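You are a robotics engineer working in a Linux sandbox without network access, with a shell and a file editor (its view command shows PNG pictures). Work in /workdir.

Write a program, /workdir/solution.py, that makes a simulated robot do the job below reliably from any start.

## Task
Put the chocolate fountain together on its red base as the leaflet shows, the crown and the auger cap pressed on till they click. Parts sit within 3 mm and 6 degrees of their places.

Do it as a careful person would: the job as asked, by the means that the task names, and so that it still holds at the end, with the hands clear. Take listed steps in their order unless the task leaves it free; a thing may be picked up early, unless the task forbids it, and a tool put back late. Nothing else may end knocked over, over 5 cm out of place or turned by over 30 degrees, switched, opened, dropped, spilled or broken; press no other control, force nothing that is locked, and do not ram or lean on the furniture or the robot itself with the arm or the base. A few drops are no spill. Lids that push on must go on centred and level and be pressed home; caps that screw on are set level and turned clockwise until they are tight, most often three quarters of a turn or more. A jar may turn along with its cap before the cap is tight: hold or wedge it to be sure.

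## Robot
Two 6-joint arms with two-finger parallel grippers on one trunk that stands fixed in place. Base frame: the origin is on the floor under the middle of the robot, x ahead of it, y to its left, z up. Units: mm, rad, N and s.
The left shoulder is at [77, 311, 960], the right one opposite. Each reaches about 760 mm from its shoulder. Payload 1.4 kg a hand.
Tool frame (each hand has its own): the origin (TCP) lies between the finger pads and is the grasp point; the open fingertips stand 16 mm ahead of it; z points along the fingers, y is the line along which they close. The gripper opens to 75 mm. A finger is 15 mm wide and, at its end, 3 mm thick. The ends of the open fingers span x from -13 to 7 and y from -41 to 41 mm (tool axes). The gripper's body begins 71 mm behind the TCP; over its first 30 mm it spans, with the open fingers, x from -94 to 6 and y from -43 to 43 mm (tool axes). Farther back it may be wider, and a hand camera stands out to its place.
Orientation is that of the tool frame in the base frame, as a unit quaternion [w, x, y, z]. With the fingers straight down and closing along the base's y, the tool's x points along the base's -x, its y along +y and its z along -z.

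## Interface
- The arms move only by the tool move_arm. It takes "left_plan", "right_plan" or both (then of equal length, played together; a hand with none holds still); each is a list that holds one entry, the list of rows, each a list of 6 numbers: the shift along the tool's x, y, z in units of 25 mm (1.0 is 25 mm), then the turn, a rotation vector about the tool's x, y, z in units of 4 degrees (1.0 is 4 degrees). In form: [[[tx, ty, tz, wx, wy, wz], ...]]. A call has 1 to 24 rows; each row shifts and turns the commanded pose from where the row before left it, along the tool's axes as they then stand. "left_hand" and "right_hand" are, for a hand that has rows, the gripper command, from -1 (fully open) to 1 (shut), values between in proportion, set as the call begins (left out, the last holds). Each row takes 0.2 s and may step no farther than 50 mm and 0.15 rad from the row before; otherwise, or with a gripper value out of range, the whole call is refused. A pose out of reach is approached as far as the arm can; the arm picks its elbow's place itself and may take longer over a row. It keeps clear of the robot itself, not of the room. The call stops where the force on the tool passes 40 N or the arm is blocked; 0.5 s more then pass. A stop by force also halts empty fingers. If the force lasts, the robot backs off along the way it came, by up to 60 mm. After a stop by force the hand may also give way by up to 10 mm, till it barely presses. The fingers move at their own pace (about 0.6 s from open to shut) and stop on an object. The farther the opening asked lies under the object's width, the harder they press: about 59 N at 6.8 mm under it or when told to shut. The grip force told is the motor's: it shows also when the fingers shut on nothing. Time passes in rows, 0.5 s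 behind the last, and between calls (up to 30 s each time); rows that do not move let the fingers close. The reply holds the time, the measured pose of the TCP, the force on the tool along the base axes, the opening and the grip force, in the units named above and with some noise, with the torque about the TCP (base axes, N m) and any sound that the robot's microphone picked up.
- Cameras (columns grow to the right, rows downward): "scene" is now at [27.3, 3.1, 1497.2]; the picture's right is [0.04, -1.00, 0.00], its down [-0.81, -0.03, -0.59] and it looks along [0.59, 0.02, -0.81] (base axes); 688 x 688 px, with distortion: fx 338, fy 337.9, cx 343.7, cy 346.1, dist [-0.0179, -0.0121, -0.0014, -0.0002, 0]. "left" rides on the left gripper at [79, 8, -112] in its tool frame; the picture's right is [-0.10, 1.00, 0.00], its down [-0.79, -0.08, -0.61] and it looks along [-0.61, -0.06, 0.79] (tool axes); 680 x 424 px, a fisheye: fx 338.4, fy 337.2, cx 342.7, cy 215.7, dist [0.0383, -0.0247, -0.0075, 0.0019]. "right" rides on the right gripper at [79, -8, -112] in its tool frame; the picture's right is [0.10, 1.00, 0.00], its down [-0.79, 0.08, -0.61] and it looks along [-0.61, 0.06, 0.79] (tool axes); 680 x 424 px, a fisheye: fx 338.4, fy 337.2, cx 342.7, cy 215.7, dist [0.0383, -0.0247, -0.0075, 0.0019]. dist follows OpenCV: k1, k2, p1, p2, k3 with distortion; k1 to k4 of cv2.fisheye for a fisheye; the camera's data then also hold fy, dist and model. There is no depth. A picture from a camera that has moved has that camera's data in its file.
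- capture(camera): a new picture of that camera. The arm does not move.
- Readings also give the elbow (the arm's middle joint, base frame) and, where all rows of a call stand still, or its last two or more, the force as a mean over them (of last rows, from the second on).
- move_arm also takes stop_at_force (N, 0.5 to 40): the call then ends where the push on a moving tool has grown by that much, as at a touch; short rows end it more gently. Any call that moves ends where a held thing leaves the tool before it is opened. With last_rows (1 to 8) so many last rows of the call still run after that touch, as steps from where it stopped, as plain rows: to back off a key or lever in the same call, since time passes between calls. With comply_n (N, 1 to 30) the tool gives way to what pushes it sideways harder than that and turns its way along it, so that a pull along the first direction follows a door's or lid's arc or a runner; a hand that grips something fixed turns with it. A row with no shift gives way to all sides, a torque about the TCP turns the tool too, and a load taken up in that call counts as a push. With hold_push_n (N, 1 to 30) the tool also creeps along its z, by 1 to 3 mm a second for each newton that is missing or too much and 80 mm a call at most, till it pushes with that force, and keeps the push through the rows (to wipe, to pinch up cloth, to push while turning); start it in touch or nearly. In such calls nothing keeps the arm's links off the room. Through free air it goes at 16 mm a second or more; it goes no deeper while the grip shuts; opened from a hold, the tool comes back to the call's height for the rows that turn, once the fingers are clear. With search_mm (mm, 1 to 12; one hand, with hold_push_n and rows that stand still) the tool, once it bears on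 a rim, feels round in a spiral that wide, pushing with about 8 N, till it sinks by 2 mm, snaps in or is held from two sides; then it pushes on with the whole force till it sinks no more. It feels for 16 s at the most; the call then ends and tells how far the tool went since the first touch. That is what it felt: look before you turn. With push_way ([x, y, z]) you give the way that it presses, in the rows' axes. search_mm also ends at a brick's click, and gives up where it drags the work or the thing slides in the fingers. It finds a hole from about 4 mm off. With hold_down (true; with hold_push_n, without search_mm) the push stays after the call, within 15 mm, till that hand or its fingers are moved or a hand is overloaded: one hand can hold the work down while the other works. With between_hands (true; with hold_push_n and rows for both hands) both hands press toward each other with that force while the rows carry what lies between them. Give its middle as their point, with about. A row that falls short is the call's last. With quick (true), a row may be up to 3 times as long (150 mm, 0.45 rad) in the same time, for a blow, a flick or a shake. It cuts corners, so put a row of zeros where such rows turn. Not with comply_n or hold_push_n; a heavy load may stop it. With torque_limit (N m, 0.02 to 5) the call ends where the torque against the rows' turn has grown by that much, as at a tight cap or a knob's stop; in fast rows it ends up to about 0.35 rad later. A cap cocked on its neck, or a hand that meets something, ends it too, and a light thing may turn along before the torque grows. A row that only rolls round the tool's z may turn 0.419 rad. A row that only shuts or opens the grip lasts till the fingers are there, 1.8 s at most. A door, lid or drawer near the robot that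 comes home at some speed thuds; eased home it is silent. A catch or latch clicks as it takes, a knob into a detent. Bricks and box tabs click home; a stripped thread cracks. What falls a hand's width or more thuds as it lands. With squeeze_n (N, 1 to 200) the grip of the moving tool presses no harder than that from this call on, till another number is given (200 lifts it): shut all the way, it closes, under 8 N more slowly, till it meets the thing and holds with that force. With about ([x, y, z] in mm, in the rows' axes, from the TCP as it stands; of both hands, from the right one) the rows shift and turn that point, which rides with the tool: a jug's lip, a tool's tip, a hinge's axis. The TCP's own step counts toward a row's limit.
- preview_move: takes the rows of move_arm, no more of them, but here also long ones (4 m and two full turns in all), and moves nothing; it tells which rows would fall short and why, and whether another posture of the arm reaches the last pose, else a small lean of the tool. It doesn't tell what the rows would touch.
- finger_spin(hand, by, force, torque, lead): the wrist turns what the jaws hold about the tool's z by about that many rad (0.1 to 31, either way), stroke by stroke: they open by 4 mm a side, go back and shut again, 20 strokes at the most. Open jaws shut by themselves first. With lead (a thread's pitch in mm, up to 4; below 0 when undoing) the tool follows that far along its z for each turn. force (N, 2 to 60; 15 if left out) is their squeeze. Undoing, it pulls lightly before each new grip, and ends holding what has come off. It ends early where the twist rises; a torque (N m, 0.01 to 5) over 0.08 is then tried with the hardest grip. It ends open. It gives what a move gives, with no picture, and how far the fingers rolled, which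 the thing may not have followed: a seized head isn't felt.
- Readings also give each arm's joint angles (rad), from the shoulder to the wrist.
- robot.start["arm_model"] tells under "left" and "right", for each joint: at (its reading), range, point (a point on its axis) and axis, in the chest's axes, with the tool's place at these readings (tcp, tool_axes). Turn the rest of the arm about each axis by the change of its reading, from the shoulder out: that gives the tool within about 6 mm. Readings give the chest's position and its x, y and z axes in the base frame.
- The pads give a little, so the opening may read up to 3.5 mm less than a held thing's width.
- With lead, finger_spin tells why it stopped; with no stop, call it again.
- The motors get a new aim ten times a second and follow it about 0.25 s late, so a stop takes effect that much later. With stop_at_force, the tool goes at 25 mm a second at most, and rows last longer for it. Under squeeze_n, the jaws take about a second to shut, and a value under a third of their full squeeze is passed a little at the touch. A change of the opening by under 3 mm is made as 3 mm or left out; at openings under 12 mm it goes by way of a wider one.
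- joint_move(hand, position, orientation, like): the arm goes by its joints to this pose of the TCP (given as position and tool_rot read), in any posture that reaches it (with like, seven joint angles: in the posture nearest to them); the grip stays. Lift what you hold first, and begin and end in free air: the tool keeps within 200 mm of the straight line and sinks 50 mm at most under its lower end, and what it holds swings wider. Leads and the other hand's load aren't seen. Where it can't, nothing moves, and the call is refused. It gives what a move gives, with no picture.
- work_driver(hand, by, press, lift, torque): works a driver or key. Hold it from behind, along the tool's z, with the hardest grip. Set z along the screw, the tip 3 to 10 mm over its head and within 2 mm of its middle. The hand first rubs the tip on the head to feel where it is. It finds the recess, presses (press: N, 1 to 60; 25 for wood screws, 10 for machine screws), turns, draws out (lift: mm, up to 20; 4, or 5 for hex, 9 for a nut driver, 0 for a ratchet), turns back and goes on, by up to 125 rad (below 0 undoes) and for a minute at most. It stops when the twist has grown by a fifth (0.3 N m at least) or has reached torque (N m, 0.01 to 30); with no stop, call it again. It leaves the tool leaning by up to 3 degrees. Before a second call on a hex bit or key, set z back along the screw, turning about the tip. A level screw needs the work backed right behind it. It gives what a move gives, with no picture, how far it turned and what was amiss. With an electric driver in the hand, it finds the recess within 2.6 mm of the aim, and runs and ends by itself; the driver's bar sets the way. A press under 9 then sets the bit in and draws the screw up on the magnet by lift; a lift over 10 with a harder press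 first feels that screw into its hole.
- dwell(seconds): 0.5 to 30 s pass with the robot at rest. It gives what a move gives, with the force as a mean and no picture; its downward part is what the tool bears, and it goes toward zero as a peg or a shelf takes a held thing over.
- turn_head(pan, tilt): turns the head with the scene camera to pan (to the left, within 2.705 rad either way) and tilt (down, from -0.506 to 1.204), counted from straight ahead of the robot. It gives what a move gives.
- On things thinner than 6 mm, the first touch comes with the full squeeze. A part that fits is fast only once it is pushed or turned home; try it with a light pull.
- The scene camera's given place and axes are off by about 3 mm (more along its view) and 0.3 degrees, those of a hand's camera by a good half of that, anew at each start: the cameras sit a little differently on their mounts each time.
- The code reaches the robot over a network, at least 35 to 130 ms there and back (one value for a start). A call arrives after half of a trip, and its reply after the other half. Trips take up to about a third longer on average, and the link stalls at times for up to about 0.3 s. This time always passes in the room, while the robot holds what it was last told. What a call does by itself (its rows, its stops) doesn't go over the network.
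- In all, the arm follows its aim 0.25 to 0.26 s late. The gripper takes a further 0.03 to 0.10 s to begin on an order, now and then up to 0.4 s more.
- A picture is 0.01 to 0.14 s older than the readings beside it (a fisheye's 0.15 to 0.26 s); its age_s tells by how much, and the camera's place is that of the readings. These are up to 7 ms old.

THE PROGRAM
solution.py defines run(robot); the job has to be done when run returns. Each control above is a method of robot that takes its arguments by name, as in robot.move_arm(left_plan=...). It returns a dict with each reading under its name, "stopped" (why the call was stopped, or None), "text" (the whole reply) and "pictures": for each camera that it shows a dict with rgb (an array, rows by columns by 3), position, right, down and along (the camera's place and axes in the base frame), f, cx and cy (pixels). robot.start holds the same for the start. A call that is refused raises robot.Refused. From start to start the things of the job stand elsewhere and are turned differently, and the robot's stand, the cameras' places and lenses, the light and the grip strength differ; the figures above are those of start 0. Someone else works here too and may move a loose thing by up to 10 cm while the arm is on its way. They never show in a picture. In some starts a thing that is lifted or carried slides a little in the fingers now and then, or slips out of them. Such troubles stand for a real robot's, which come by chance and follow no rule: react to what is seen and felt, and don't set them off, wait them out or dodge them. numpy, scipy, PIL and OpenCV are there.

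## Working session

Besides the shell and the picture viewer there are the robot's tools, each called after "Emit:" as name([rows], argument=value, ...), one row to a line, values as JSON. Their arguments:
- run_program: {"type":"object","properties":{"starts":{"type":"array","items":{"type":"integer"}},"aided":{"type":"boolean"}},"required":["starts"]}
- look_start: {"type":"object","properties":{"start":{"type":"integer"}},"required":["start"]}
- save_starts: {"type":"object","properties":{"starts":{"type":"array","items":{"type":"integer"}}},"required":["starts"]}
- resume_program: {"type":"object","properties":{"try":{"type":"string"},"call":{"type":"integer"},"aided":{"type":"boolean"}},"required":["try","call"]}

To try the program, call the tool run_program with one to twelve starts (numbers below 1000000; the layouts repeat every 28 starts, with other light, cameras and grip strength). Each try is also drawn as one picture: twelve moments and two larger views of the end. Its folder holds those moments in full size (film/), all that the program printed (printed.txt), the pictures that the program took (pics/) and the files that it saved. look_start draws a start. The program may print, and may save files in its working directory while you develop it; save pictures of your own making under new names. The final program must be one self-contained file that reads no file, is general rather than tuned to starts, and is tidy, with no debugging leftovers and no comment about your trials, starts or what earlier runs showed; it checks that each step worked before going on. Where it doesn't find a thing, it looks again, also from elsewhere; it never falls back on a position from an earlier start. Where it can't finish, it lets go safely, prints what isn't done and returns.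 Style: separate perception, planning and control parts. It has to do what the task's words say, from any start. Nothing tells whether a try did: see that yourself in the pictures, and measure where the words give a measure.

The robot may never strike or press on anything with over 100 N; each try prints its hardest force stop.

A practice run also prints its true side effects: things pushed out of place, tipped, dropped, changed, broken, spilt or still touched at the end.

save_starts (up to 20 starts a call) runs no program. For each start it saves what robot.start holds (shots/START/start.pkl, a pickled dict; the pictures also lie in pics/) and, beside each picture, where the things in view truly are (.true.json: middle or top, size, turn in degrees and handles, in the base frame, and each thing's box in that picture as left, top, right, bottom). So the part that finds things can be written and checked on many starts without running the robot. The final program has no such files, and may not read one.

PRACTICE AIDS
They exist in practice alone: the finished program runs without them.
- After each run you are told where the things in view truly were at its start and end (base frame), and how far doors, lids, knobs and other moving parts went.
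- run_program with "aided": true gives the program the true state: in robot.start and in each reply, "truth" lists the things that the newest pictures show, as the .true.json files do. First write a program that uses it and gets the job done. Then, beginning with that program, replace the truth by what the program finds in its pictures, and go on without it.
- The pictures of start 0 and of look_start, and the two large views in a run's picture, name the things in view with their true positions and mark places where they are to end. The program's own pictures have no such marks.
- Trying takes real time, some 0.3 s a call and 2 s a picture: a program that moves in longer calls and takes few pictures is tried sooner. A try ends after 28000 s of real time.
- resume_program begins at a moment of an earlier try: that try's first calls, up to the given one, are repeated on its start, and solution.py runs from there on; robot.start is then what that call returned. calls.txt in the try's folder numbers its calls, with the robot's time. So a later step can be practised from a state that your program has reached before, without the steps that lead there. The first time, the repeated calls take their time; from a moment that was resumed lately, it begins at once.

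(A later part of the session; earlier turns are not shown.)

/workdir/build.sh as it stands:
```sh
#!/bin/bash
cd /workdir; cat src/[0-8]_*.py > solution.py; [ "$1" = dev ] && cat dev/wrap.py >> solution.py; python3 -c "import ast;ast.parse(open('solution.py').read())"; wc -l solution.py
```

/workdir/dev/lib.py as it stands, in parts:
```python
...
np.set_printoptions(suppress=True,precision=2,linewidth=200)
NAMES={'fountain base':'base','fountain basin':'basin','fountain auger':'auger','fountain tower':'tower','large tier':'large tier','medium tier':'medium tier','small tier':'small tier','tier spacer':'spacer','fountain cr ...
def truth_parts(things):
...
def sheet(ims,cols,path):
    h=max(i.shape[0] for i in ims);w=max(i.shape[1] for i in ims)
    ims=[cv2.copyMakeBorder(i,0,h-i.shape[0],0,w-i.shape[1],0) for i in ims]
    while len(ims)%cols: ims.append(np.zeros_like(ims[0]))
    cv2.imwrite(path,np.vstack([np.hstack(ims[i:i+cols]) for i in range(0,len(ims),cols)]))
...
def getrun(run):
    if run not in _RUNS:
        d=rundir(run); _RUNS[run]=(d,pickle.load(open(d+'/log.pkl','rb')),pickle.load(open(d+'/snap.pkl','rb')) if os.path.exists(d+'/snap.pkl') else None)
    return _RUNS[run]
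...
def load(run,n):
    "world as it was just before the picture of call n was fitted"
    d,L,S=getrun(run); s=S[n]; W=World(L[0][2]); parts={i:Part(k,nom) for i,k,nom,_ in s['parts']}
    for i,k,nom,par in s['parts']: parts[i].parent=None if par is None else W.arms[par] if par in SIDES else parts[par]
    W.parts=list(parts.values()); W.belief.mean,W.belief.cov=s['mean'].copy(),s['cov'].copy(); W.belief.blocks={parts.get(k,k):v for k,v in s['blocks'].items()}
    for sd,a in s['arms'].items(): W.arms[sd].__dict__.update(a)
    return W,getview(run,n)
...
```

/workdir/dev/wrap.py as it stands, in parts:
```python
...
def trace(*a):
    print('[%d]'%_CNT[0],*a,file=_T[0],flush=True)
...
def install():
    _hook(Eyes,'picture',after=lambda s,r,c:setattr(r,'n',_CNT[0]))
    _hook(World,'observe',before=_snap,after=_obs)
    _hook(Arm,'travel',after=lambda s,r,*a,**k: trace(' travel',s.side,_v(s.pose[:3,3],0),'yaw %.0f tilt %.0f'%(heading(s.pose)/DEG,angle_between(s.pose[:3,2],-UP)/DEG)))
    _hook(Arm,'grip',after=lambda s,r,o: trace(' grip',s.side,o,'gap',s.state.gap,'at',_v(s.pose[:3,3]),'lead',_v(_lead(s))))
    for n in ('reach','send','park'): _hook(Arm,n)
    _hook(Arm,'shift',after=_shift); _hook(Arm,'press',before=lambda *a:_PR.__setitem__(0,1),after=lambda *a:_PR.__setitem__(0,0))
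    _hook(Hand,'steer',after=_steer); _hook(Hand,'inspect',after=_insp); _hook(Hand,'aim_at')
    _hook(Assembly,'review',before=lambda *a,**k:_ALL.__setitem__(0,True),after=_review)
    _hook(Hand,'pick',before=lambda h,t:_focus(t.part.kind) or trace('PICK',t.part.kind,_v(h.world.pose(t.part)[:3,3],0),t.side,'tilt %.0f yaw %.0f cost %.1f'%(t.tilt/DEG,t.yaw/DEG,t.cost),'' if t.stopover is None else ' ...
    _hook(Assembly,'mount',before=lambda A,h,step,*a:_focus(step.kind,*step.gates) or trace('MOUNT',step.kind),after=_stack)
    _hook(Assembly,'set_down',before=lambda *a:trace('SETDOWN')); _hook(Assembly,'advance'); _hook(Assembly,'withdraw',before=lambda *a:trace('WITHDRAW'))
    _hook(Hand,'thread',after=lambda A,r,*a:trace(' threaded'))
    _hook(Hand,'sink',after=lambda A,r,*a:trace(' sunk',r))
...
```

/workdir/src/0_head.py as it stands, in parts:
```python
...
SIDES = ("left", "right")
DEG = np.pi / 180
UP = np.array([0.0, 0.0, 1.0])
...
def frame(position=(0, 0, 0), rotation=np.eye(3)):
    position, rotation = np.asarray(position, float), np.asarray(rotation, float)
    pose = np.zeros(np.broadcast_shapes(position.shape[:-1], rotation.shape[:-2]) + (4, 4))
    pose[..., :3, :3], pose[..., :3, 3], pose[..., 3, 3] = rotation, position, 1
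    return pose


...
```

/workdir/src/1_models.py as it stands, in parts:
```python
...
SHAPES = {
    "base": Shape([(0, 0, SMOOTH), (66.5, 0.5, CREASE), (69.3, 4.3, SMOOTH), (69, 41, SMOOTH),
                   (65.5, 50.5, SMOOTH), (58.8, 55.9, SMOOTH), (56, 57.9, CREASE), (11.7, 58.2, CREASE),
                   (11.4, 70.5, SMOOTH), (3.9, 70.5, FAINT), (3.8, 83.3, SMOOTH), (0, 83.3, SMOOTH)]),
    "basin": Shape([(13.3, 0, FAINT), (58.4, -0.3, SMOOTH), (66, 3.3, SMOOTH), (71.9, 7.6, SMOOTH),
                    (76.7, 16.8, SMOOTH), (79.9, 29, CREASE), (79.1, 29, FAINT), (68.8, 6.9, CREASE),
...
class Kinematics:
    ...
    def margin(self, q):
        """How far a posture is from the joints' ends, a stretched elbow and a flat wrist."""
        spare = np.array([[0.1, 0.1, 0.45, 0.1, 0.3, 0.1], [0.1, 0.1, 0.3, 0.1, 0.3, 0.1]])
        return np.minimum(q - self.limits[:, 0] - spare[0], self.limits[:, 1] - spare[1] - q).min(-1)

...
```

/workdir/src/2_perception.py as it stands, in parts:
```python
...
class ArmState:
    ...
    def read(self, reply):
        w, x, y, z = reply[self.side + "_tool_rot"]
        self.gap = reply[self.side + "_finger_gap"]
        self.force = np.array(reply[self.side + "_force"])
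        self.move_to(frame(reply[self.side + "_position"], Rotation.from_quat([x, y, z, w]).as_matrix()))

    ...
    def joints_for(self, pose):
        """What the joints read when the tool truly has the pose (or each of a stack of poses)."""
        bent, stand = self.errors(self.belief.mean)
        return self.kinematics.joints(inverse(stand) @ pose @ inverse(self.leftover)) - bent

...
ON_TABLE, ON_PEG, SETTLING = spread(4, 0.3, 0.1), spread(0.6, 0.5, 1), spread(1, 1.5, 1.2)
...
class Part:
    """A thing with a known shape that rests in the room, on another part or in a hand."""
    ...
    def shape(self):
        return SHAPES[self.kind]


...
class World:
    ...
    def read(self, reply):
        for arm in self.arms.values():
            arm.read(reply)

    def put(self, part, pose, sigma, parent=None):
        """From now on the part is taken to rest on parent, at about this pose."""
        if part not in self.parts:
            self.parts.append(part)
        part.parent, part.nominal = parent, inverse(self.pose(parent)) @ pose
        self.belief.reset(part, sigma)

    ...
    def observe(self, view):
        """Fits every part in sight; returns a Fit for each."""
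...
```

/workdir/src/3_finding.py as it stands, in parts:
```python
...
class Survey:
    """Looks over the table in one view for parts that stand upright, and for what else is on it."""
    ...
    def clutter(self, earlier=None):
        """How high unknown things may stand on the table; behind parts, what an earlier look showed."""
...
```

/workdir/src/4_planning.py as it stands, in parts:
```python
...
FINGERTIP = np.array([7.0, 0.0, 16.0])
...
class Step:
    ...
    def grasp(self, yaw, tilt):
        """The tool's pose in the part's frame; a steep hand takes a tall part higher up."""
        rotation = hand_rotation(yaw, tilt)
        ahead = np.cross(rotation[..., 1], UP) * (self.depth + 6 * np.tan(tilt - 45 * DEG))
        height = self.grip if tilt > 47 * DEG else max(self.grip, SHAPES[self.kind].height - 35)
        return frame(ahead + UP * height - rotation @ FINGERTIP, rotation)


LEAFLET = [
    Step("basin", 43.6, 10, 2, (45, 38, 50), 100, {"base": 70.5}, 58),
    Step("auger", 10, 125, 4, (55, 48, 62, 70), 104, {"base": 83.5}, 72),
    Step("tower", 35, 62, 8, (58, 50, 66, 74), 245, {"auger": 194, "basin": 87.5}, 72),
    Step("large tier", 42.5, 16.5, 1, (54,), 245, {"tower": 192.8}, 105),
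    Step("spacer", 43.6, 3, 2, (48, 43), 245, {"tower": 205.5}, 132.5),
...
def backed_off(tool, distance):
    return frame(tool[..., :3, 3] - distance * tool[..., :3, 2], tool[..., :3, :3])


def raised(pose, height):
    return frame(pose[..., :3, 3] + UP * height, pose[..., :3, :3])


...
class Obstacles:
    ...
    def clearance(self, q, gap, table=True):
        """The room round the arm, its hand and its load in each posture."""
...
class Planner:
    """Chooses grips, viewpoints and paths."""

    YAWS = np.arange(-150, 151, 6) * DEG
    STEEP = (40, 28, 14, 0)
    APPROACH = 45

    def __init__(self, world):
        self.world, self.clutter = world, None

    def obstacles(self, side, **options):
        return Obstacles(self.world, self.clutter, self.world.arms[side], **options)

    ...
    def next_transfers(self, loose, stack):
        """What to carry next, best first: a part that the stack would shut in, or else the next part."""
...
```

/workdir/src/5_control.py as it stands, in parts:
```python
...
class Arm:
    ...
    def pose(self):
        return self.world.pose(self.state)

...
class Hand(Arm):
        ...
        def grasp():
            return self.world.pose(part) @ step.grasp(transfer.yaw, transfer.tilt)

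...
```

```bash
cd /workdir; for s in 29 45 48 49; do grep -E "FOUND|TROUBLE|see sc" runs/012_start$s/trace.txt | cut -c1-260; done
cat >> dev/lib.py <<'E'
def reviewed(run,k=0):
    "world, planner and scene view after the k-th review"
    d,L,S=getrun(run); key=sorted(n for n in S if isinstance(n,tuple))[k]
    W,v=load(run,max(n for n in S if not isinstance(n,tuple) and n<=key[1] and S[n]['camera']=='scene'))
    W.observe(v); P=Planner(W); P.clutter=Survey(W,v).clutter(); return W,P,v
def clutter_image(W,C):
    h=cv2.applyColorMap(np.clip(C.heights*1.6,0,255).astype(np.uint8),cv2.COLORMAP_TURBO); h[(C.inland>0)]=(60,110,60)
    h=cv2.resize(h,None,fx=3,fy=3,interpolation=cv2.INTER_NEAREST)
    for p in W.parts:
        q=W.pose(p)[:3,3]; cv2.circle(h,(int((q[1]+620)/2+1),int((q[0]-130)/2+1)),int(p.shape.radius/2),(255,255,255) if p.kind!='cap' else (255,0,255),1)
    return h[::-1,::-1]
E
cat > dev/t_clut.py <<'E'
from lib import *
ims=[]
for r in sys.argv[1].split(','):
    W,P,v=reviewed(r,1)
    ims+=[cv2.resize(v.rgb[200:500,60:630,::-1].astype(np.uint8),None,fx=1.2,fy=1.2),clutter_image(W,P.clutter)]
sheet(ims,2,'a.png')
E
cat > dev/t_plan.py <<'E'
from lib import *
for n in sys.argv[1].split(','):
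    W,P,v=reviewed(n,1)
    base=[p for p in W.parts if p.kind=='base'][0]; stack=[base]; out=[]; t=time.time(); foot=W.pose(base)[:3,3]
    loose=[]
    for st in LEAFLET:
        c=[p for p in W.parts if p.kind==st.kind and p not in loose]
        if not c: c=[Part(st.kind)]; W.put(c[0],frame([400,0,-3000]),ON_TABLE,base); out.append('(%s unseen)'%st.kind)
        loose.append(c[0])
    for it in range(16):
        if not loose: break
        st=LEAFLET[len(stack)-1]
        o=P.next_transfers(loose,stack) if W.pose(loose[0])[2,3]>0 else []
        if o and o[0].stopover is not None:
            out.append('RELAY %s %s->%s %s%d %.1f'%(o[0].part.kind,W.pose(o[0].part)[:2,3].round(),o[0].stopover[:2].round(),o[0].side[0],round(o[0].tilt/DEG),o[0].cost)); W.put(o[0].part,frame(o[0].stopover),ON_TABLE); continue
        part=o[0].part if o else loose[0]
        if not o or o[0].cost>1.5: out.append('%s:%s'%(st.kind[:3],'%s%d %.1f'%(o[0].side[0],round(o[0].tilt/DEG),o[0].cost) if o else 'NONE%s'%W.pose(part)[:2,3].round()))
        i=loose.index(part); loose[i]=loose[0]; loose.pop(0)
        W.put(part,frame(foot+UP*st.seat),ON_TABLE,base); stack.append(part)
    print(n,foot[:2].round(),'%.0fs'%(time.time()-t),' | '.join(out),flush=True)
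E
cd dev; export OMP_NUM_THREADS=1 OPENBLAS_NUM_THREADS=1; R=012_start29,012_start45,012_start48,012_start49; python3 t_clut.py $R & python3 t_plan.py $R; wait
```

```text
[5]    see sc 
[27]    see sc bsn:96 bas:94 lar:92 med:92 sml:86 tow:72 cro:96 !aug:44 spa:100 spa:100 stn:100 cap:100
[27] FOUND spa 390,-5,730 lar 397,223,730 sml 371,-195,730 bsn 581,225,730 cro 365,-95,730 spa 328,98,730 bas 507,24,730 cap 622,-21,730 tow 535,-247,730 stn 611,-215,730 med 504,-135,730
[28]    see sc bsn:96 bas:94 lar:92 med:91 sml:85 tow:75 cro:94 !aug:44 spa:100 spa:100 stn:100 cap:100
[5]    see sc 
[27]    see sc bsn:96 bas:93 med:86 lar:84 sml:72 tow:88 cro:96 !aug:41 spa:100 spa:100 stn:95 cap:100
[27] FOUND spa 281,113,730 spa 267,5,730 lar 226,284,730 bas 434,45,730 bsn 393,247,730 cap 215,103,730 tow 390,-93,730 cro 302,-100,730 med 367,-239,730 stn 474,-144,730 sml 210,-210,730
[28]    see sc bsn:96 bas:93 med:84 lar:84 sml:66 tow:80 cro:96 !aug:44 spa:100 spa:100 stn:95 cap:100
[5]    see sc 
[27]    see sc bsn:103 bas:94 lar:85 med:93 sml:85 tow:88 !aug:35 spa:100 spa:100 stn:91 cro:90 cap:100
[27] FOUND spa 277,-75,730 med 393,-109,730 cap 486,-95,730 bas 418,41,730 spa 224,3,730 bsn 437,225,730 lar 249,232,730 cro 192,-115,730 sml 269,-233,730 tow 362,-244,730 stn 455,-231,730
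[28]    see sc bsn:103 bas:95 lar:86 med:93 sml:81 tow:87 !aug:49 spa:100 spa:100 stn:100 cro:90 cap:100
[5]    see sc 
[27]    see sc bsn:97 bas:96 lar:82 med:91 sml:89 tow:85 cro:104 !aug:50 spa:100 spa:100 stn:94 cap:100
[27] FOUND spa 265,-46,730 spa 230,305,730 cap 237,-181,730 bsn 434,235,730 bas 403,44,730 lar 239,192,730 med 388,-138,730 tow 423,-236,730 sml 261,-251,730 stn 535,-216,730 cro 279,48,730
[28]    see sc bsn:99 bas:96 lar:82 med:90 sml:89 tow:78 cro:104 !aug:53 spa:100 spa:100 stn:94 cap:100
012_start29 [507.  24.] 5s RELAY cap [622. -21.]->[400. 128.] r48 4.6
012_start45 [434.  45.] 8s lar:r54 2.7 | sma:NONE[ 210. -210.] | cap:NONE[215. 103.]
012_start48 [418.  41.] 7s spa:r48 5.8 | cro:NONE[ 192. -115.]
012_start49 [403.  44.] 5s RELAY crown [279.  48.]->[ 280. -136.] r14 6.4 | lar:r54 1.8 | spa:NONE[230. 305.] | cap:l48 1.7
```

View /workdir/dev/a.png

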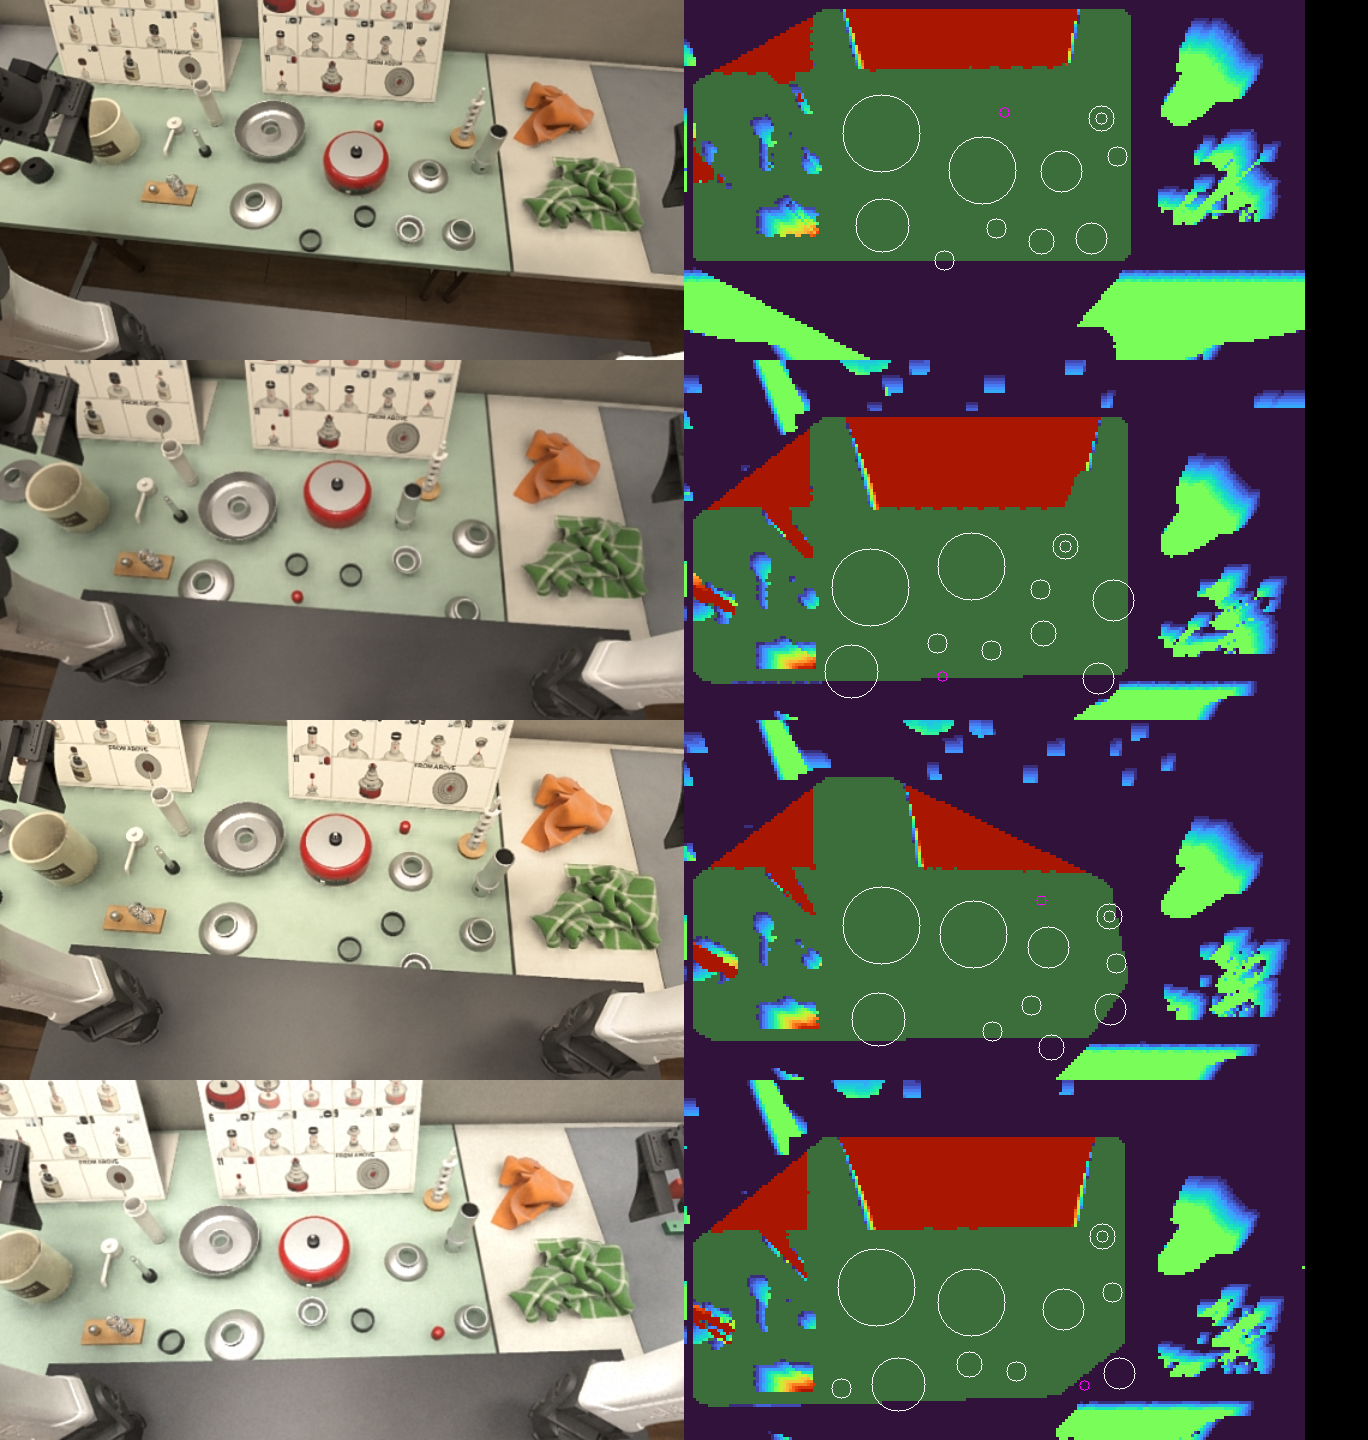

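```bash
cd /workdir/dev; cat > t_near.py <<'E'
from lib import *
for run,kind,k in (('012_start45','small tier',0),('012_start45','cap',0),('012_start48','crown',0),('012_start49','spacer',1)):
    W,P,v=reviewed(run,1); part=sorted([p for p in W.parts if p.kind==kind],key=lambda p:W.pose(p)[1,3])[k]; st=[s for s in LEAFLET if s.kind==kind][0]
    order=[s.kind for s in LEAFLET]; ign=[p for p in W.parts if p.kind in order and order.index(p.kind)<=order.index(kind)]
    print(kind,W.pose(part)[:3,3])
    for side in SIDES:
        arm=W.arms[side]; O=P.obstacles(side,ignore=ign,other_arm=False); yaws=np.arange(-180,180,6)*DEG
        for tilt in (-30,-15,0,15,30,45):
            g=W.pose(part)@st.grasp(yaws,tilt*DEG); tools=np.stack([g,backed_off(g,45),raised(g,45)],1); q=arm.joints_for(tools)
            m=np.nan_to_num(arm.kinematics.margin(q),nan=-9); c=O.clearance(np.nan_to_num(q),st.opening,False)
            sc=np.minimum(m[:,:2].min(1)*100+15,c[:,:2].min(1)); i=sc.argmax()
            if sc[i]>-12: print('  ',side,tilt,'yaw %.0f'%(yaws[i]/DEG),'margin',m[i],'clear',c[i].round(),'q',q[i,0])
print(arm.kinematics.limits.T)
E
python3 t_near.py
```

```text
small tier [ 210.28 -209.72  729.98]
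   left -30 yaw 42 margin [0.09 0.14 0.09] clear [10. 24.  6.] q [-1.11  1.12  1.18  0.65 -1.06 -1.87]
   left -15 yaw 48 margin [-0.05 -0.02 -0.04] clear [ 1. 11.  3.] q [-1.16  1.06  1.16  0.77 -1.33 -2.01]
   left 45 yaw -156 margin [ 0.13 -0.14  0.03] clear [-4. 38. 14.] q [-1.14  1.33  0.61  1.17 -0.78  1.6 ]
   right -30 yaw 42 margin [0.6  0.45 0.48] clear [10. 24.  6.] q [ 0.63  0.7   2.15  0.8   1.6  -0.09]
   right -15 yaw 54 margin [0.38 0.47 0.42] clear [ 2.  5. -1.] q [ 0.69  0.46  2.37  0.56  1.61 -0.24]
cap [214.55 103.3  729.95]
   left -30 yaw -66 margin [0.46 0.29 0.34] clear [13. 16.  7.] q [-1.03  0.91  1.73  0.98 -1.63  0.13]
   left -15 yaw -72 margin [0.75 0.59 0.61] clear [4. 6. 2.] q [-1.04  0.68  1.98  0.68 -1.62  0.22]
   left 0 yaw -78 margin [0.49 0.53 0.53] clear [-3. -3. -3.] q [-1.03  0.47  2.26  0.36 -1.57  0.35]
   left 15 yaw -90 margin [0.23 0.25 0.29] clear [-3. -3. -3.] q [-0.97  0.3   2.52  0.06 -1.42  0.6 ]
   left 30 yaw -90 margin [0.02 0.01 0.07] clear [-3. -3. -3.] q [-0.84  0.22  2.74 -0.26 -1.23  0.67]
   left 45 yaw -90 margin [-0.15 -0.17 -0.12] clear [-3. -3. -3.] q [-0.67  0.31  2.91 -0.67 -0.99  0.73]
   right -30 yaw -54 margin [-0.    0.07  0.  ] clear [ 9. 28. 14.] q [0.96 0.8  1.94 0.21 1.05 1.96]
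   right -15 yaw -60 margin [-0.15 -0.12 -0.15] clear [-5. 14.  8.] q [1.04 0.72 1.91 0.37 1.31 2.11]
   right 0 yaw 78 margin [0.54 0.42 0.42] clear [-3. -3. -3.] q [ 1.23  1.02  1.21  0.9   1.54 -0.12]
   right 15 yaw 90 margin [0.99 0.89 0.86] clear [-3. -3. -3.] q [ 1.22  0.78  1.65  0.45  1.45 -0.33]
   right 30 yaw 90 margin [0.76 0.69 0.8 ] clear [-3. -3. -3.] q [ 1.18  0.64  1.99  0.01  1.35 -0.33]
   right 45 yaw 90 margin [0.49 0.38 0.51] clear [-3. -3. -3.] q [ 1.13  0.6   2.26 -0.47  1.24 -0.31]
crown [ 192.11 -114.71  729.89]
   left -30 yaw 0 margin [0.2  0.02 0.1 ] clear [ 5. 22.  5.] q [-1.04  1.24  0.96  1.23 -1.13 -0.97]
   left -15 yaw 36 margin [0.26 0.29 0.26] clear [ -6.  -1. -10.] q [-1.07  0.83  1.64  0.64 -1.31 -1.7 ]
   left 45 yaw -174 margin [-0.15 -0.22 -0.15] clear [-8. 36.  9.] q [-1.07  1.11  1.09  1.31 -0.86  2.11]
   right -30 yaw 0 margin [0.65 0.47 0.51] clear [ 5. 22.  5.] q [0.65 0.75 2.05 0.79 1.25 0.59]
   right -15 yaw -30 margin [0.34 0.4  0.38] clear [-6.  5. -5.] q [0.61 0.44 2.41 0.41 1.32 1.13]
spacer [230.09 305.11 729.98]
   left -30 yaw -66 margin [0.44 0.51 0.43] clear [17. 22. 13.] q [-0.46  0.68  2.32  0.6  -1.94  0.65]
   left -15 yaw -60 margin [0.3  0.37 0.33] clear [ 8. 20. 14.] q [-0.36  0.48  2.45  0.45 -1.78  0.7 ]
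   left 0 yaw -90 margin [0.04 0.09 0.09] clear [-3.  2.  2.] q [-0.29  0.23  2.72  0.23 -1.61  1.31]
   left 15 yaw -90 margin [0.01 0.08 0.08] clear [-3.  2.  2.] q [-0.03  0.17  2.74  0.26 -1.35  1.56]
   left 30 yaw 90 margin [ 0.08 -0.03  0.09] clear [-3.  2.  2.] q [-0.28  0.26  2.67  0.4  -2.12 -1.87]
   right 45 yaw 90 margin [0.6  0.84 0.59] clear [2. 2. 2.] q [ 1.24  1.17  1.08  0.17  1.36 -0.19]
[[-2.58 -1.54  0.03 -1.54  0.03 -2.06]
 [ 3.02  2.06  3.05  1.54  3.11  2.06]]
```

```bash
cd /workdir; python3 - <<'E'
s=open('src/4_planning.py').read()
s=s.replace('''        ahead = np.cross(rotation[..., 1], UP) * (self.depth + 6 * np.tan(tilt - 45 * DEG))
        height = self.grip if tilt > 47 * DEG else max(self.grip, SHAPES[self.kind].height - 35)
        return frame(ahead + UP * height - rotation @ FINGERTIP, rotation)
''','''        depth = self.depth + np.interp(tilt / DEG, [-30, 0, 45, 75], [-11, -6, 0, 3.5])
        height = self.grip if tilt > 47 * DEG else max(self.grip, SHAPES[self.kind].height - 35)
        height += 10 * max(0, -np.sin(tilt))
        return frame(np.cross(rotation[..., 1], UP) * depth + UP * height - rotation @ FINGERTIP, rotation)
''')
s=s.replace("STEEP = (40, 28, 14, 0)","STEEP = (36, 20, 0, -18, -30)")
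open('src/4_planning.py','w').write(s)
E
cd dev; export OMP_NUM_THREADS=1 OPENBLAS_NUM_THREADS=1; R=012_start29,012_start45,012_start48,012_start49; python3 t_plan.py $R; cd ..; ./build.sh dev
```

```text
012_start29 [507.  24.] 4s RELAY cap [622. -21.]->[400. 128.] r48 4.6
012_start45 [434.  45.] 8s lar:r54 2.7 | RELAY small tier [ 210. -210.]->[ 376. -184.] r-30 6.9 | RELAY cap [215. 103.]->[304. 152.] l-30 5.0
012_start48 [418.  41.] 8s RELAY spacer [224.   3.]->[ 304. -112.] r-30 4.6 | RELAY crown [ 192. -115.]->[ 304. -160.] r-30 5.4
012_start49 [403.  44.] 6s RELAY crown [279.  48.]->[ 280. -136.] r20 5.4 | lar:r54 1.8 | RELAY spacer [230. 305.]->[280. 200.] l-30 4.3 | cap:l48 1.7
1814 solution.py
```

Emit:
run_program(starts=[31,48])

```text
start 31: the program ran to its end; ended at 1095 s after 1071 calls; force stops 0; side effects: none; picture: runs/013_start31/film.png
truly, at the start (base frame, mm): fountain base middle [520.0, 85.0, 772.0], turned -99.0 degrees; fountain basin middle [520.0, 268.0, 745.0], turned -90.0 degrees; fountain auger middle [589.0, -133.0, 819.0], turned -77.0 degrees; fountain tower middle [490.0, -154.0, 797.0], turned 77.0 degrees; large tier middle [343.0, 281.0, 743.0], turned -58.0 degrees; tier spacer middle [340.0, 88.0, 738.0], turned 5.0 degrees; medium tier middle [478.0, -62.0, 743.0], turned 86.0 degrees; tier spacer middle [294.0, -36.0, 738.0], turned 131.0 degrees; small tier middle [280.0, -154.0, 743.0], turned 95.0 degrees; fountain crown middle [379.0, -20.0, 742.0], turned -14.0 degrees; auger cap middle [358.0, -145.0, 742.0], turned -82.0 degrees; peg stand middle [589.0, -133.0, 741.0], turned -77.0 degrees; green tea towel middle [427.0, -408.0, 747.0], its own corners [[406.0, -319.0, 731.0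], [365.0, -375.0, 731.0], [500.0, -487.0, 731.0], [525.0, -361.0, 732.0]], 27% lying open; pump spring middle [350.0, 433.0, 768.0], turned -90.0 degrees; pump plunger middle [460.0, 413.0, 774.0], turned -90.0 degrees; small parts board middle [350.0, 463.0, 742.0], turned -90.0 degrees
truly, at the end (base frame, mm): fountain base middle [520.0, 85.0, 772.0], turned -99.0 degrees; fountain basin middle [520.0, 85.0, 803.0], turned -168.0 degrees; fountain auger middle [520.0, 85.0, 881.0], turned -50.0 degrees; fountain tower middle [521.0, 85.0, 869.0], turned 82.0 degrees; large tier middle [521.0, 86.0, 849.0], turned -64.0 degrees; medium tier middle [521.0, 85.0, 880.0], turned 133.0 degrees; small tier middle [521.0, 85.0, 912.0], turned 157.0 degrees; fountain crown middle [521.0, 86.0, 938.0], turned -7.0 degrees; auger cap middle [520.0, 85.0, 961.0], turned -61.0 degrees; pump spring middle [350.0, 433.0, 768.0], turned -90.0 degrees; valve ball middle [350.0, 493.0, 749.0], turned -90.0 degrees; small parts board middle [350.0, 463.0, 742.0], turned -90.0 degrees; pump plunger middle [460.0, 413.0, 774.0], turned -90.0 degrees; green tea towel middle [427.0, -408.0, 747.0], its own corners [[406.0, -319.0, 731.0], [365.0, -375.0, 731.0], [500.0, -487.0, 731.0], [525.0, -361.0, 732.0]], 27% lying open; pump barrel middle [550.0, 412.0, 794.0], turned -90.0 degrees; sauce crock middle [460.0, 623.0, 782.0], turned -90.0 degrees
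Trouble: the cap does not find its way on
The fountain is together.
wall 1465 cpu 82

start 48: the program ran to its end; ended at 612 s after 455 calls; force stops 0; side effects: none; picture: runs/013_start48/film.png
truly, at the start (base frame, mm): fountain base middle [413.0, 44.0, 772.0], turned -94.0 degrees; fountain basin middle [431.0, 227.0, 745.0], turned -93.0 degrees; fountain auger middle [450.0, -227.0, 819.0], turned -110.0 degrees; fountain tower middle [358.0, -241.0, 797.0], turned 36.0 degrees; large tier middle [244.0, 234.0, 743.0], turned -122.0 degrees; tier spacer middle [273.0, -72.0, 738.0], turned -68.0 degrees; medium tier middle [388.0, -106.0, 743.0], turned -83.0 degrees; tier spacer middle [220.0, 5.0, 738.0], turned -114.0 degrees; small tier middle [266.0, -230.0, 743.0], turned -84.0 degrees; fountain crown middle [188.0, -112.0, 742.0], turned 3.0 degrees; auger cap middle [481.0, -92.0, 742.0], turned 58.0 degrees; peg stand middle [450.0, -227.0, 741.0], turned -110.0 degrees; pump spring middle [250.0, 383.0, 768.0], turned -90.0 degrees; pump plunger middle [360.0, 363.0, 774.0], turned -90.0 degrees; pump barrel middle [450.0, 362.0, 794.0], turned -90.0 degrees; green tea towel middle [327.0, -458.0, 747.0], its own corners [[306.0, -369.0, 731.0], [265.0, -425.0, 731.0], [400.0, -537.0, 731.0], [425.0, -411.0, 732.0]], 27% lying open
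truly, at the end (base frame, mm): fountain base middle [345.0, 37.0, 772.0], turned -93.0 degrees; fountain basin middle [345.0, 37.0, 803.0], turned -122.0 degrees; fountain auger middle [346.0, 37.0, 881.0], turned -92.0 degrees; fountain tower middle [345.0, 38.0, 869.0], turned 49.0 degrees; large tier middle [346.0, 39.0, 849.0], turned -155.0 degrees; medium tier middle [345.0, 39.0, 880.0], turned -108.0 degrees; tier spacer middle [220.0, 5.0, 738.0], turned -114.0 degrees; small tier middle [266.0, -230.0, 743.0], turned -84.0 degrees; fountain crown middle [188.0, -112.0, 742.0], turned 3.0 degrees; auger cap middle [481.0, -92.0, 742.0], turned 58.0 degrees; pump spring middle [250.0, 383.0, 768.0], turned -90.0 degrees; green tea towel middle [327.0, -458.0, 747.0], its own corners [[306.0, -369.0, 731.0], [265.0, -425.0, 731.0], [400.0, -537.0, 731.0], [425.0, -411.0, 732.0]], 27% lying open; valve ball middle [250.0, 443.0, 749.0], turned -90.0 degrees; pump plunger middle [360.0, 363.0, 774.0], turned -90.0 degrees; sauce crock middle [360.0, 573.0, 782.0], turned -90.0 degrees; pump barrel middle [450.0, 362.0, 794.0], turned -90.0 degrees
Trouble: the fountain is not where it was
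Trouble: the right arm stopped short: stopped in row 5 (right hand): the held thing left the tool; the commanded pose is now the measured one
Trouble: the spacer is out of reach
Trouble: the spacer is out of reach
Trouble: the spacer is out of reach
Trouble: the spacer is out of reach
Trouble: the spacer is out of reach
Trouble: the spacer is out of reach
Trouble: the spacer is out of reach
Not mounted: spacer, small tier, crown, cap
wall 551 cpu 52
```

```bash
cd /workdir; cat > dev/sum.sh <<'E'
#!/bin/bash
# sum.sh run-prefix : the key lines of each try
for d in /workdir/runs/$1*; do echo "== $(basename $d)"; grep -E "TROUBLE|NOT |RELAY|!!|Traceback|Error|sunk False|FOUND" $d/trace.txt | tail -n +2 | cut -c1-${2:-170}; grep STACK $d/trace.txt | tail -1 | cut -c1-170; done
E
chmod +x dev/sum.sh; dev/sum.sh 013
```

```text
== 013_start31
[553]    !! move_arm None ['heard: snap']
[823] TROUBLE in thread : the cap does not find its way on
[845] FOUND cap 374,-14,730
[1062]    !! move_arm None ['heard: snap']
[1067] STACK base 520.2,86.9,729.6 | sml 0.2,-0.2,169.0 0.3 | cro 0.1,-0.4,197.0 0.3 | cap -0.3,-0.7,219.6 0.7 t=1461
== 013_start48
[59] TROUBLE in mount : the fountain is not where it was
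[64] FOUND bas 350,34,730
[80] FOUND bsn 449,202,730
[254] FOUND stn 452,-225,730
[279]    !! move_arm stopped in row 5 (right hand): the held thing left the tool; the commanded pose is now the measured one ['stopped in row 5 (right hand): the held thi
[279] TROUBLE in send : the right arm stopped short: stopped in row 5 (right hand): the held thing left the tool; the commanded pose is now the measured one
[449] TROUBLE in advance : the spacer is out of reach
[450] TROUBLE in advance : the spacer is out of reach
[451] TROUBLE in advance : the spacer is out of reach
[452] TROUBLE in advance : the spacer is out of reach
[453] TROUBLE in advance : the spacer is out of reach
[454] TROUBLE in advance : the spacer is out of reach
[455] TROUBLE in advance : the spacer is out of reach
[444] STACK base 349.4,33.8,729.8 | lar 0.3,0.7,106.5 0.1 | spa 0.2,0.7,133.7 0.3 | med 0.0,0.7,137.6 0.2 t=528
```

```bash
cd /workdir; awk '/MOUNT cap/{f=1} f' runs/013_start31/trace.txt | head -48 | cut -c1-150; echo ...; awk '/MOUNT cap/{n++} n==2' runs/013_start31/trace.txt | tail -32 | cut -c1-150;  grep -E "MOUNT|PICK" runs/013_start31/trace.txt | cut -c1-100; grep -A12 -B3 "push 3" runs/013_start31/trace.txt | head -18 | cut -c1-150
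```

```text
[589] MOUNT cap
[591]  travel left 517,88,1007 yaw -37 tilt 49
[593]  travel right 456,-42,1021 yaw 66 tilt 41
[595]    see le cap:100 !aug:31
[595]    see ri !aug:5 cap:96
[595]   held 15.4,0.0,17.2,48.5 gap 20.8 at 519.7,86.8,984.9
[596]   steer 13.8 h=235.1 off -0.4,-1.0 ln 0.9,-0.5 stall 0.0 lead -0.4,0.9,3.9 F 3,-1,0
[598]    see le cap:100 aug:77
[598]    see ri !aug:25 cap:96
[598]   held 15.5,-0.0,16.9,48.5 gap 20.8 at 513.3,90.0,966.6
[599]   steer 3.9 h=232.6 off -0.1,0.3 ln -0.3,0.1 stall 1.6 lead -0.4,0.0,2.3 F 1,-1,0
[600]   steer 7.1 h=228.8 off 0.2,0.3 ln -0.5,0.2 stall 4.9 lead -0.2,-0.0,-0.7 F 1,-1,1
[601]   steer 3.3 h=228.5 off 2.4,-1.2 ln -1.2,0.6 stall 7.8 lead -2.1,0.7,-3.6 F 1,-0,1
[602]   steer 3.0 h=228.3 off 2.3,-0.6 ln -1.1,0.4 stall 10.6 lead -3.8,1.0,-6.2 F -2,0,-0
[603]   steer -8.6 h=230.9 off -3.8,1.8 ln 1.0,-0.4 stall 4.6 lead -0.2,0.2,0.1 F -2,-0,-0
[604]   steer -6.0 h=234.5 off -1.5,0.6 ln 0.8,-0.2 stall 0.0 lead 0.7,-1.2,2.6 F -1,1,-1
[606]    see le cap:100 !aug:47
[606]    see ri !aug:0 cap:96
[606]   held 15.6,-0.0,16.9,48.6 gap 20.8 at 513.3,92.9,966.2
[608]    see le cap:100 !aug:51
[608]    see ri !aug:5 cap:96
[608]   held 15.6,-0.1,16.9,48.6 gap 20.8 at 513.2,92.9,966.2
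[609]   steer 3.6 h=236.0 off 2.0,-0.0 ln -0.1,0.1 stall 5.0 lead -1.0,-1.4,-2.4 F 0,-0,-0
[611]    see le cap:95 !aug:51
[611]    see ri !aug:10 cap:91
[611]   held 15.6,-0.1,16.8,48.7 gap 20.8 at 516.6,91.5,967.8
[612]   steer 4.0 h=230.0 off -0.2,0.5 ln 0.4,0.1 stall 0.0 lead -0.8,-1.6,-0.4 F 1,0,1
[614]    see le cap:98 aug:64
[614]    see ri cap:77 !aug:0
[614]   held 15.7,-0.1,16.8,48.7 gap 20.8 at 514.5,92.2,961.8
[615]   steer 0.5 h=230.2 off 0.2,0.6 ln 0.2,0.1 stall 0.6 lead -0.8,-2.2,-0.9 F 0,0,0
[617]    see le cap:98 aug:64
[617]    see ri cap:82 !aug:22
[617]   held 15.7,-0.1,16.7,48.7 gap 20.8 at 514.7,91.9,962.0
[618]   steer 4.8 h=229.1 off 1.1,-0.6 ln -0.2,0.4 stall 4.1 lead -1.6,-1.9,-4.6 F -0,0,2
[620]    see le cap:98 !aug:52
[620]    see ri cap:77 !aug:7
[620]   held 15.7,-0.1,16.7,48.7 gap 20.8 at 516.2,90.6,960.7
[621]   steer 0.5 h=228.9 off 2.4,-1.3 ln -0.7,0.6 stall 4.5 lead -3.7,-0.7,-5.2 F 1,0,1
[623]    see le cap:98 !aug:29
[623]    see ri cap:76 !aug:22
[623]   held 15.7,-0.1,16.7,48.7 gap 20.8 at 517.4,89.8,960.7
[624]   steer 0.5 h=228.9 off 1.3,-0.7 ln -1.0,0.6 stall 5.0 lead -4.8,-0.3,-5.9 F 0,-0,0
[626]    see le cap:98 !aug:52
[626]    see ri cap:73 !aug:0
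[626]   held 15.7,-0.1,16.7,48.7 gap 20.8 at 516.2,90.5,960.6
[627]   steer 0.5 h=229.1 off 0.3,-0.0 ln -0.5,0.3 stall 5.8 lead -4.9,-0.3,-6.6 F 0,0,1
[629]    see le cap:98 !aug:46
...
[1046]    see ri cap:98 !aug:18
[1046]    see le !aug:43 cap:92
[1046]   held 14.8,0.5,17.1,48.3 gap 20.8 at 520.5,86.7,966.6
[1047]   steer 4.0 h=229.8 off -1.2,-0.7 ln 0.5,0.1 stall 0.0 lead 22.2,11.8,7.9 F 2,1,1
[1049]    see ri cap:84 !aug:44
[1049]    see le cap:92 aug:70
[1049]   held 14.7,0.5,17.1,48.2 gap 20.8 at 520.2,86.4,961.0
[1050]   steer 0.5 h=230.3 off -0.8,-0.5 ln 0.4,0.0 stall 1.4 lead 23.4,11.9,6.4 F -1,-0,-1
[1052]    see ri cap:96 !aug:49
[1052]    see le cap:92 !aug:28
[1052]   held 14.8,0.5,17.1,48.2 gap 20.8 at 520.6,86.7,962.0
[1053]   steer 4.8 h=225.0 off -0.5,0.4 ln 0.4,-0.0 stall 0.0 lead 24.0,11.3,7.0 F 1,2,1
[1055]    see ri cap:96 aug:81
[1055]    see le cap:88 !aug:39
[1055]   held 14.7,0.5,17.0,48.2 gap 20.8 at 521.0,87.5,956.7
[1055]  threaded
[1056]   steer 4.6 h=219.1 off -0.9,0.4 ln 0.4,0.1 stall 0.0 lead 24.8,10.7,8.0 F 2,2,2
[1057]   steer 4.0 h=218.7 off 0.4,1.3 ln -0.1,-0.3 stall 3.6 lead 24.2,9.9,4.3 F 3,1,2
[1058]   steer 4.0 h=218.5 off 0.5,1.0 ln -0.5,-0.5 stall 7.5 lead 23.7,9.2,0.4 F 2,2,2
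[1058]  sunk True
[1059]   steer -5.5 h=219.0 off -2.1,-1.0 ln 0.1,-0.1 stall 2.5 lead 25.5,10.2,5.0 F -1,-1,-1
[1060]   push 3 part 518.5,85.2,950.1 ln -0.1,0.5 lead 19.5,4.3,-19.1 F 1.6,0.6,3.1
[1061]   push 6 part 518.8,85.3,949.7 ln -0.6,0.1 lead 12.0,-2.2,-42.6 F 1.4,1.6,6.0
[1062]    !! move_arm None ['heard: snap']
[1062]   push 9 part 519.6,85.7,948.9 ln -0.6,0.1 lead 2.9,-10.1,-64.1 F 0.5,1.6,8.0
[1063]   push 0.0 part 518.6,86.5,950.1 ln 0.2,0.2 lead 26.0,9.0,5.9 F -1.0,-0.1,-1.1
[1064]  grip right 39.2 gap 38.8 at 516.9,84.0,974.4 lead 26.1,9.0,5.8
[1067]    see le cap:97
[1067]    see ri cap:93
[1067] STACK base 520.2,86.9,729.6 | sml 0.2,-0.2,169.0 0.3 | cro 0.1,-0.4,197.0 0.3 | cap -0.3,-0.7,219.6 0.7 t=1461
[1069]  travel left 321,448,1008 yaw -10 tilt 22
[1071]  travel right 322,-453,1016 yaw 9 tilt 23
[27] PICK basin 521,271,730 left tilt 45 yaw 30 cost 0.5 
[52] MOUNT basin
[81] PICK auger 590,-131,740 right tilt 55 yaw 36 cost 0.3 
[106] MOUNT auger
[156] PICK tower 492,-153,730 left tilt 58 yaw -42 cost 0.2 
[182] MOUNT tower
[222] PICK large tier 343,283,730 right tilt 54 yaw 66 cost 0.2 
[248] MOUNT large tier
[280] PICK spacer 295,-36,730 left tilt 48 yaw -66 cost 0.7 
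[305] MOUNT spacer
[337] PICK medium tier 479,-61,730 right tilt 50 yaw 12 cost 0.3 
[362] MOUNT medium tier
[393] PICK spacer 340,89,730 right tilt 48 yaw 54 cost 0.2 
[419] MOUNT spacer
[452] PICK small tier 281,-154,730 left tilt 50 yaw -96 cost 0.9 
[478] MOUNT small tier
[508] PICK crown 379,-19,730 left tilt 50 yaw -42 cost 0.2 
[533] MOUNT crown
[563] PICK cap 359,-145,730 left tilt 48 yaw -54 cost 0.2 
[589] MOUNT cap
[845] PICK cap 374,-14,730 right tilt 48 yaw 54 cost 0.3 
[870] MOUNT cap
[549]   steer 4.0 h=197.2 off 2.8,-0.9 ln -1.1,0.7 stall 7.4 lead -4.3,2.2,-9.3 F 0,0,3
[549]  sunk True
[550]   steer -5.4 h=196.9 off -0.8,0.3 ln -0.1,0.1 stall 1.7 lead -3.1,2.0,-3.5 F 0,0,-0
[551]   push 3 part 520.8,87.8,928.3 ln 0.1,-0.0 lead -13.8,6.6,-23.0 F 0.3,0.3,2.3
[552]   push 6 part 521.7,87.7,928.1 ln -0.2,0.1 lead -26.0,11.6,-41.2 F -0.2,-0.9,6.8
[553]    !! move_arm None ['heard: snap']
[553]   push 9 part 521.6,87.4,927.7 ln -0.4,0.2 lead -38.5,17.4,-58.0 F 0.2,-0.5,8.3
[554]   push 0.0 part 521.0,88.0,926.4 ln -0.0,-0.1 lead -3.7,1.8,-2.1 F -0.1,0.0,-1.2
[555]  grip left 74 gap 73.5 at 517.4,90.6,959.1 lead -3.7,1.8,-2.1
[558]    see le cro:75
[558]    see ri cro:64
[558] STACK base 520.3,86.9,729.8 | spa 1.0,-0.8,164.8 0.3 | sml 1.0,-0.6,168.9 0.4 | cro 0.9,-0.7,197.0 0.7 t=693
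[560]  travel left 322,451,1010 yaw -9 tilt 22
[562]  travel right 326,-448,1009 yaw 11 tilt 23
[563]    see sc bsn:103 cro:63 sml:77 stn:97 lar:76 bas:87 med:91 !aug:13 cap:100
[563] PICK cap 359,-145,730 left tilt 48 yaw -54 cost 0.2 
--
[1058]   steer 4.0 h=218.5 off 0.5,1.0 ln -0.5,-0.5 stall 7.5 lead 23.7,9.2,0.4 F 2,2,2
```

```bash
cd /workdir; awk '/PICK basin/{f=1} f' runs/013_start48/trace.txt | head -50 | cut -c1-190; echo; awk '/^\[26[0-9]\]|^\[27[0-9]\]|^\[28[0-9]\]|^\[29[0-9]\]/' runs/013_start48/trace.txt | cut -c1-190
```

```text
[27] PICK basin 437,225,730 right tilt 45 yaw 36 cost 0.3 
[30]  travel right 404,205,801 yaw 36 tilt 45
[31]    see ri bsn:82
[38]    see ri bsn:73
[49]  grip right 0 gap 43.0 at 433.2,221.6,756.1 lead -1.6,2.0,1.7
[53]    see ri bsn:62
[53]   held 15.4,-0.3,21.2,44.7 gap 43.0 at 430.4,217.0,764.0
[53] MOUNT basin
[55]  travel right 412,38,861 yaw 48 tilt 45
[57]  travel left 331,151,869 yaw -54 tilt 41
[59]    see ri bsn:71 !bas:14
[59]    see le !bas:18 bsn:79
[59]   held 15.9,-0.1,21.5,45.0 gap 43.0 at 414.4,39.9,834.5
[59] TROUBLE in mount : the fountain is not where it was
[59] WITHDRAW
[61]  travel left 321,448,1007 yaw -11 tilt 23
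[63]  travel right 320,-448,995 yaw 15 tilt 24
[64]    see sc bsn:93 !bas:7 lar:86 med:90 sml:86 tow:88 !aug:49 spa:100 spa:100 stn:94 cro:87 cap:100
[64] FOUND bas 350,34,730
[64] SETDOWN
[67]  travel right 442,188,789 yaw 16 tilt 43
[68]    see ri bsn:64 bas:75
[68]   held 15.7,-0.2,21.5,45.2 gap 43.0 at 444.8,187.4,762.8
[69]   steer 25.0 h=9.3 off 4.5,-1.6 ln -0.0,0.3 stall 0.0 lead -2.3,-0.3,-1.5 F -1,-2,-2
[70]   steer 6.4 h=3.0 off 2.7,-0.4 ln 0.1,0.2 stall 0.0 lead -4.4,-0.3,-1.4 F -0,-1,-1
[71]   steer 4.0 h=-0.8 off 1.5,0.5 ln -0.4,-0.2 stall 0.0 lead -5.9,-0.8,-2.2 F -3,-8,0
[72]   steer 4.0 h=-0.0 off 1.4,2.0 ln -0.8,-0.5 stall 4.8 lead -6.9,-2.6,-6.9 F 2,2,0
[72]  sunk True
[73]   steer -2.8 h=0.2 off 0.9,1.8 ln -0.7,-0.5 stall 2.2 lead -7.5,-4.0,-4.0 F -1,-2,-2
[74]  grip right 61.6 gap 62.0 at 446.1,203.3,761.4 lead -7.5,-4.0,-4.1
[76]    see ri bsn:78 bas:87
[79]  travel right 315,-450,1009 yaw 8 tilt 22
[80]    see sc bsn:104 bas:94 lar:86 med:93 sml:88 tow:87 !aug:51 spa:100 spa:100 stn:91 cro:90 cap:100
[80] FOUND bsn 449,202,730
[80] PICK basin 449,202,730 left tilt 38 yaw -30 cost 0.7 
[82]  travel left 420,223,801 yaw -29 tilt 37
[83]    see le bsn:83
[90]    see le bsn:75
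[101]  grip left 0 gap 43.0 at 446.3,203.9,756.6 lead -2.0,1.6,0.5
[105]    see le bsn:79
[105]   held 13.3,0.1,23.5,38.0 gap 43.0 at 448.6,203.6,774.2
[105] MOUNT basin
[107]  travel left 349,43,864 yaw -41 tilt 38
[109]  travel right 290,-90,871 yaw 65 tilt 42
[111]    see le bsn:76 bas:87
[111]    see ri bas:92 bsn:76
[111]   held 13.6,-0.1,23.0,38.1 gap 43.0 at 351.7,40.3,837.9
[112]   steer 25.0 h=83.4 off 0.8,0.5 ln -0.2,-0.0 stall 0.0 lead -0.1,-0.4,0.2 F 0,0,-1
[113]   steer 4.4 h=78.8 off 0.8,-0.2 ln -0.1,0.1 stall 0.0 lead -0.7,-0.1,0.4 F 1,-0,-1
[115]    see le bsn:72 bas:81

[265]    see ri lar:79
[276]  grip right 0 gap 42.0 at 248.8,225.0,762.3 lead 1.6,3.6,7.6
[279]    !! move_arm stopped in row 5 (right hand): the held thing left the tool; the commanded pose is now the measured one ['stopped in row 5 (right hand): the held thing left the tool; th
[279] TROUBLE in send : the right arm stopped short: stopped in row 5 (right hand): the held thing left the tool; the commanded pose is now the measured one
[279] WITHDRAW
[282]  travel right 321,-449,1011 yaw 8 tilt 23
[283]    see sc bsn:104 med:92 sml:88 tow:79 spa:100 spa:100 stn:97 cro:94 bas:96 !aug:27 cap:100
[283] PICK large tier 253,232,730 right tilt 54 yaw 84 cost 1.5 
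[286]  travel right 250,188,800 yaw 84 tilt 54
[287]    see ri lar:90
[294]    see ri lar:80
```

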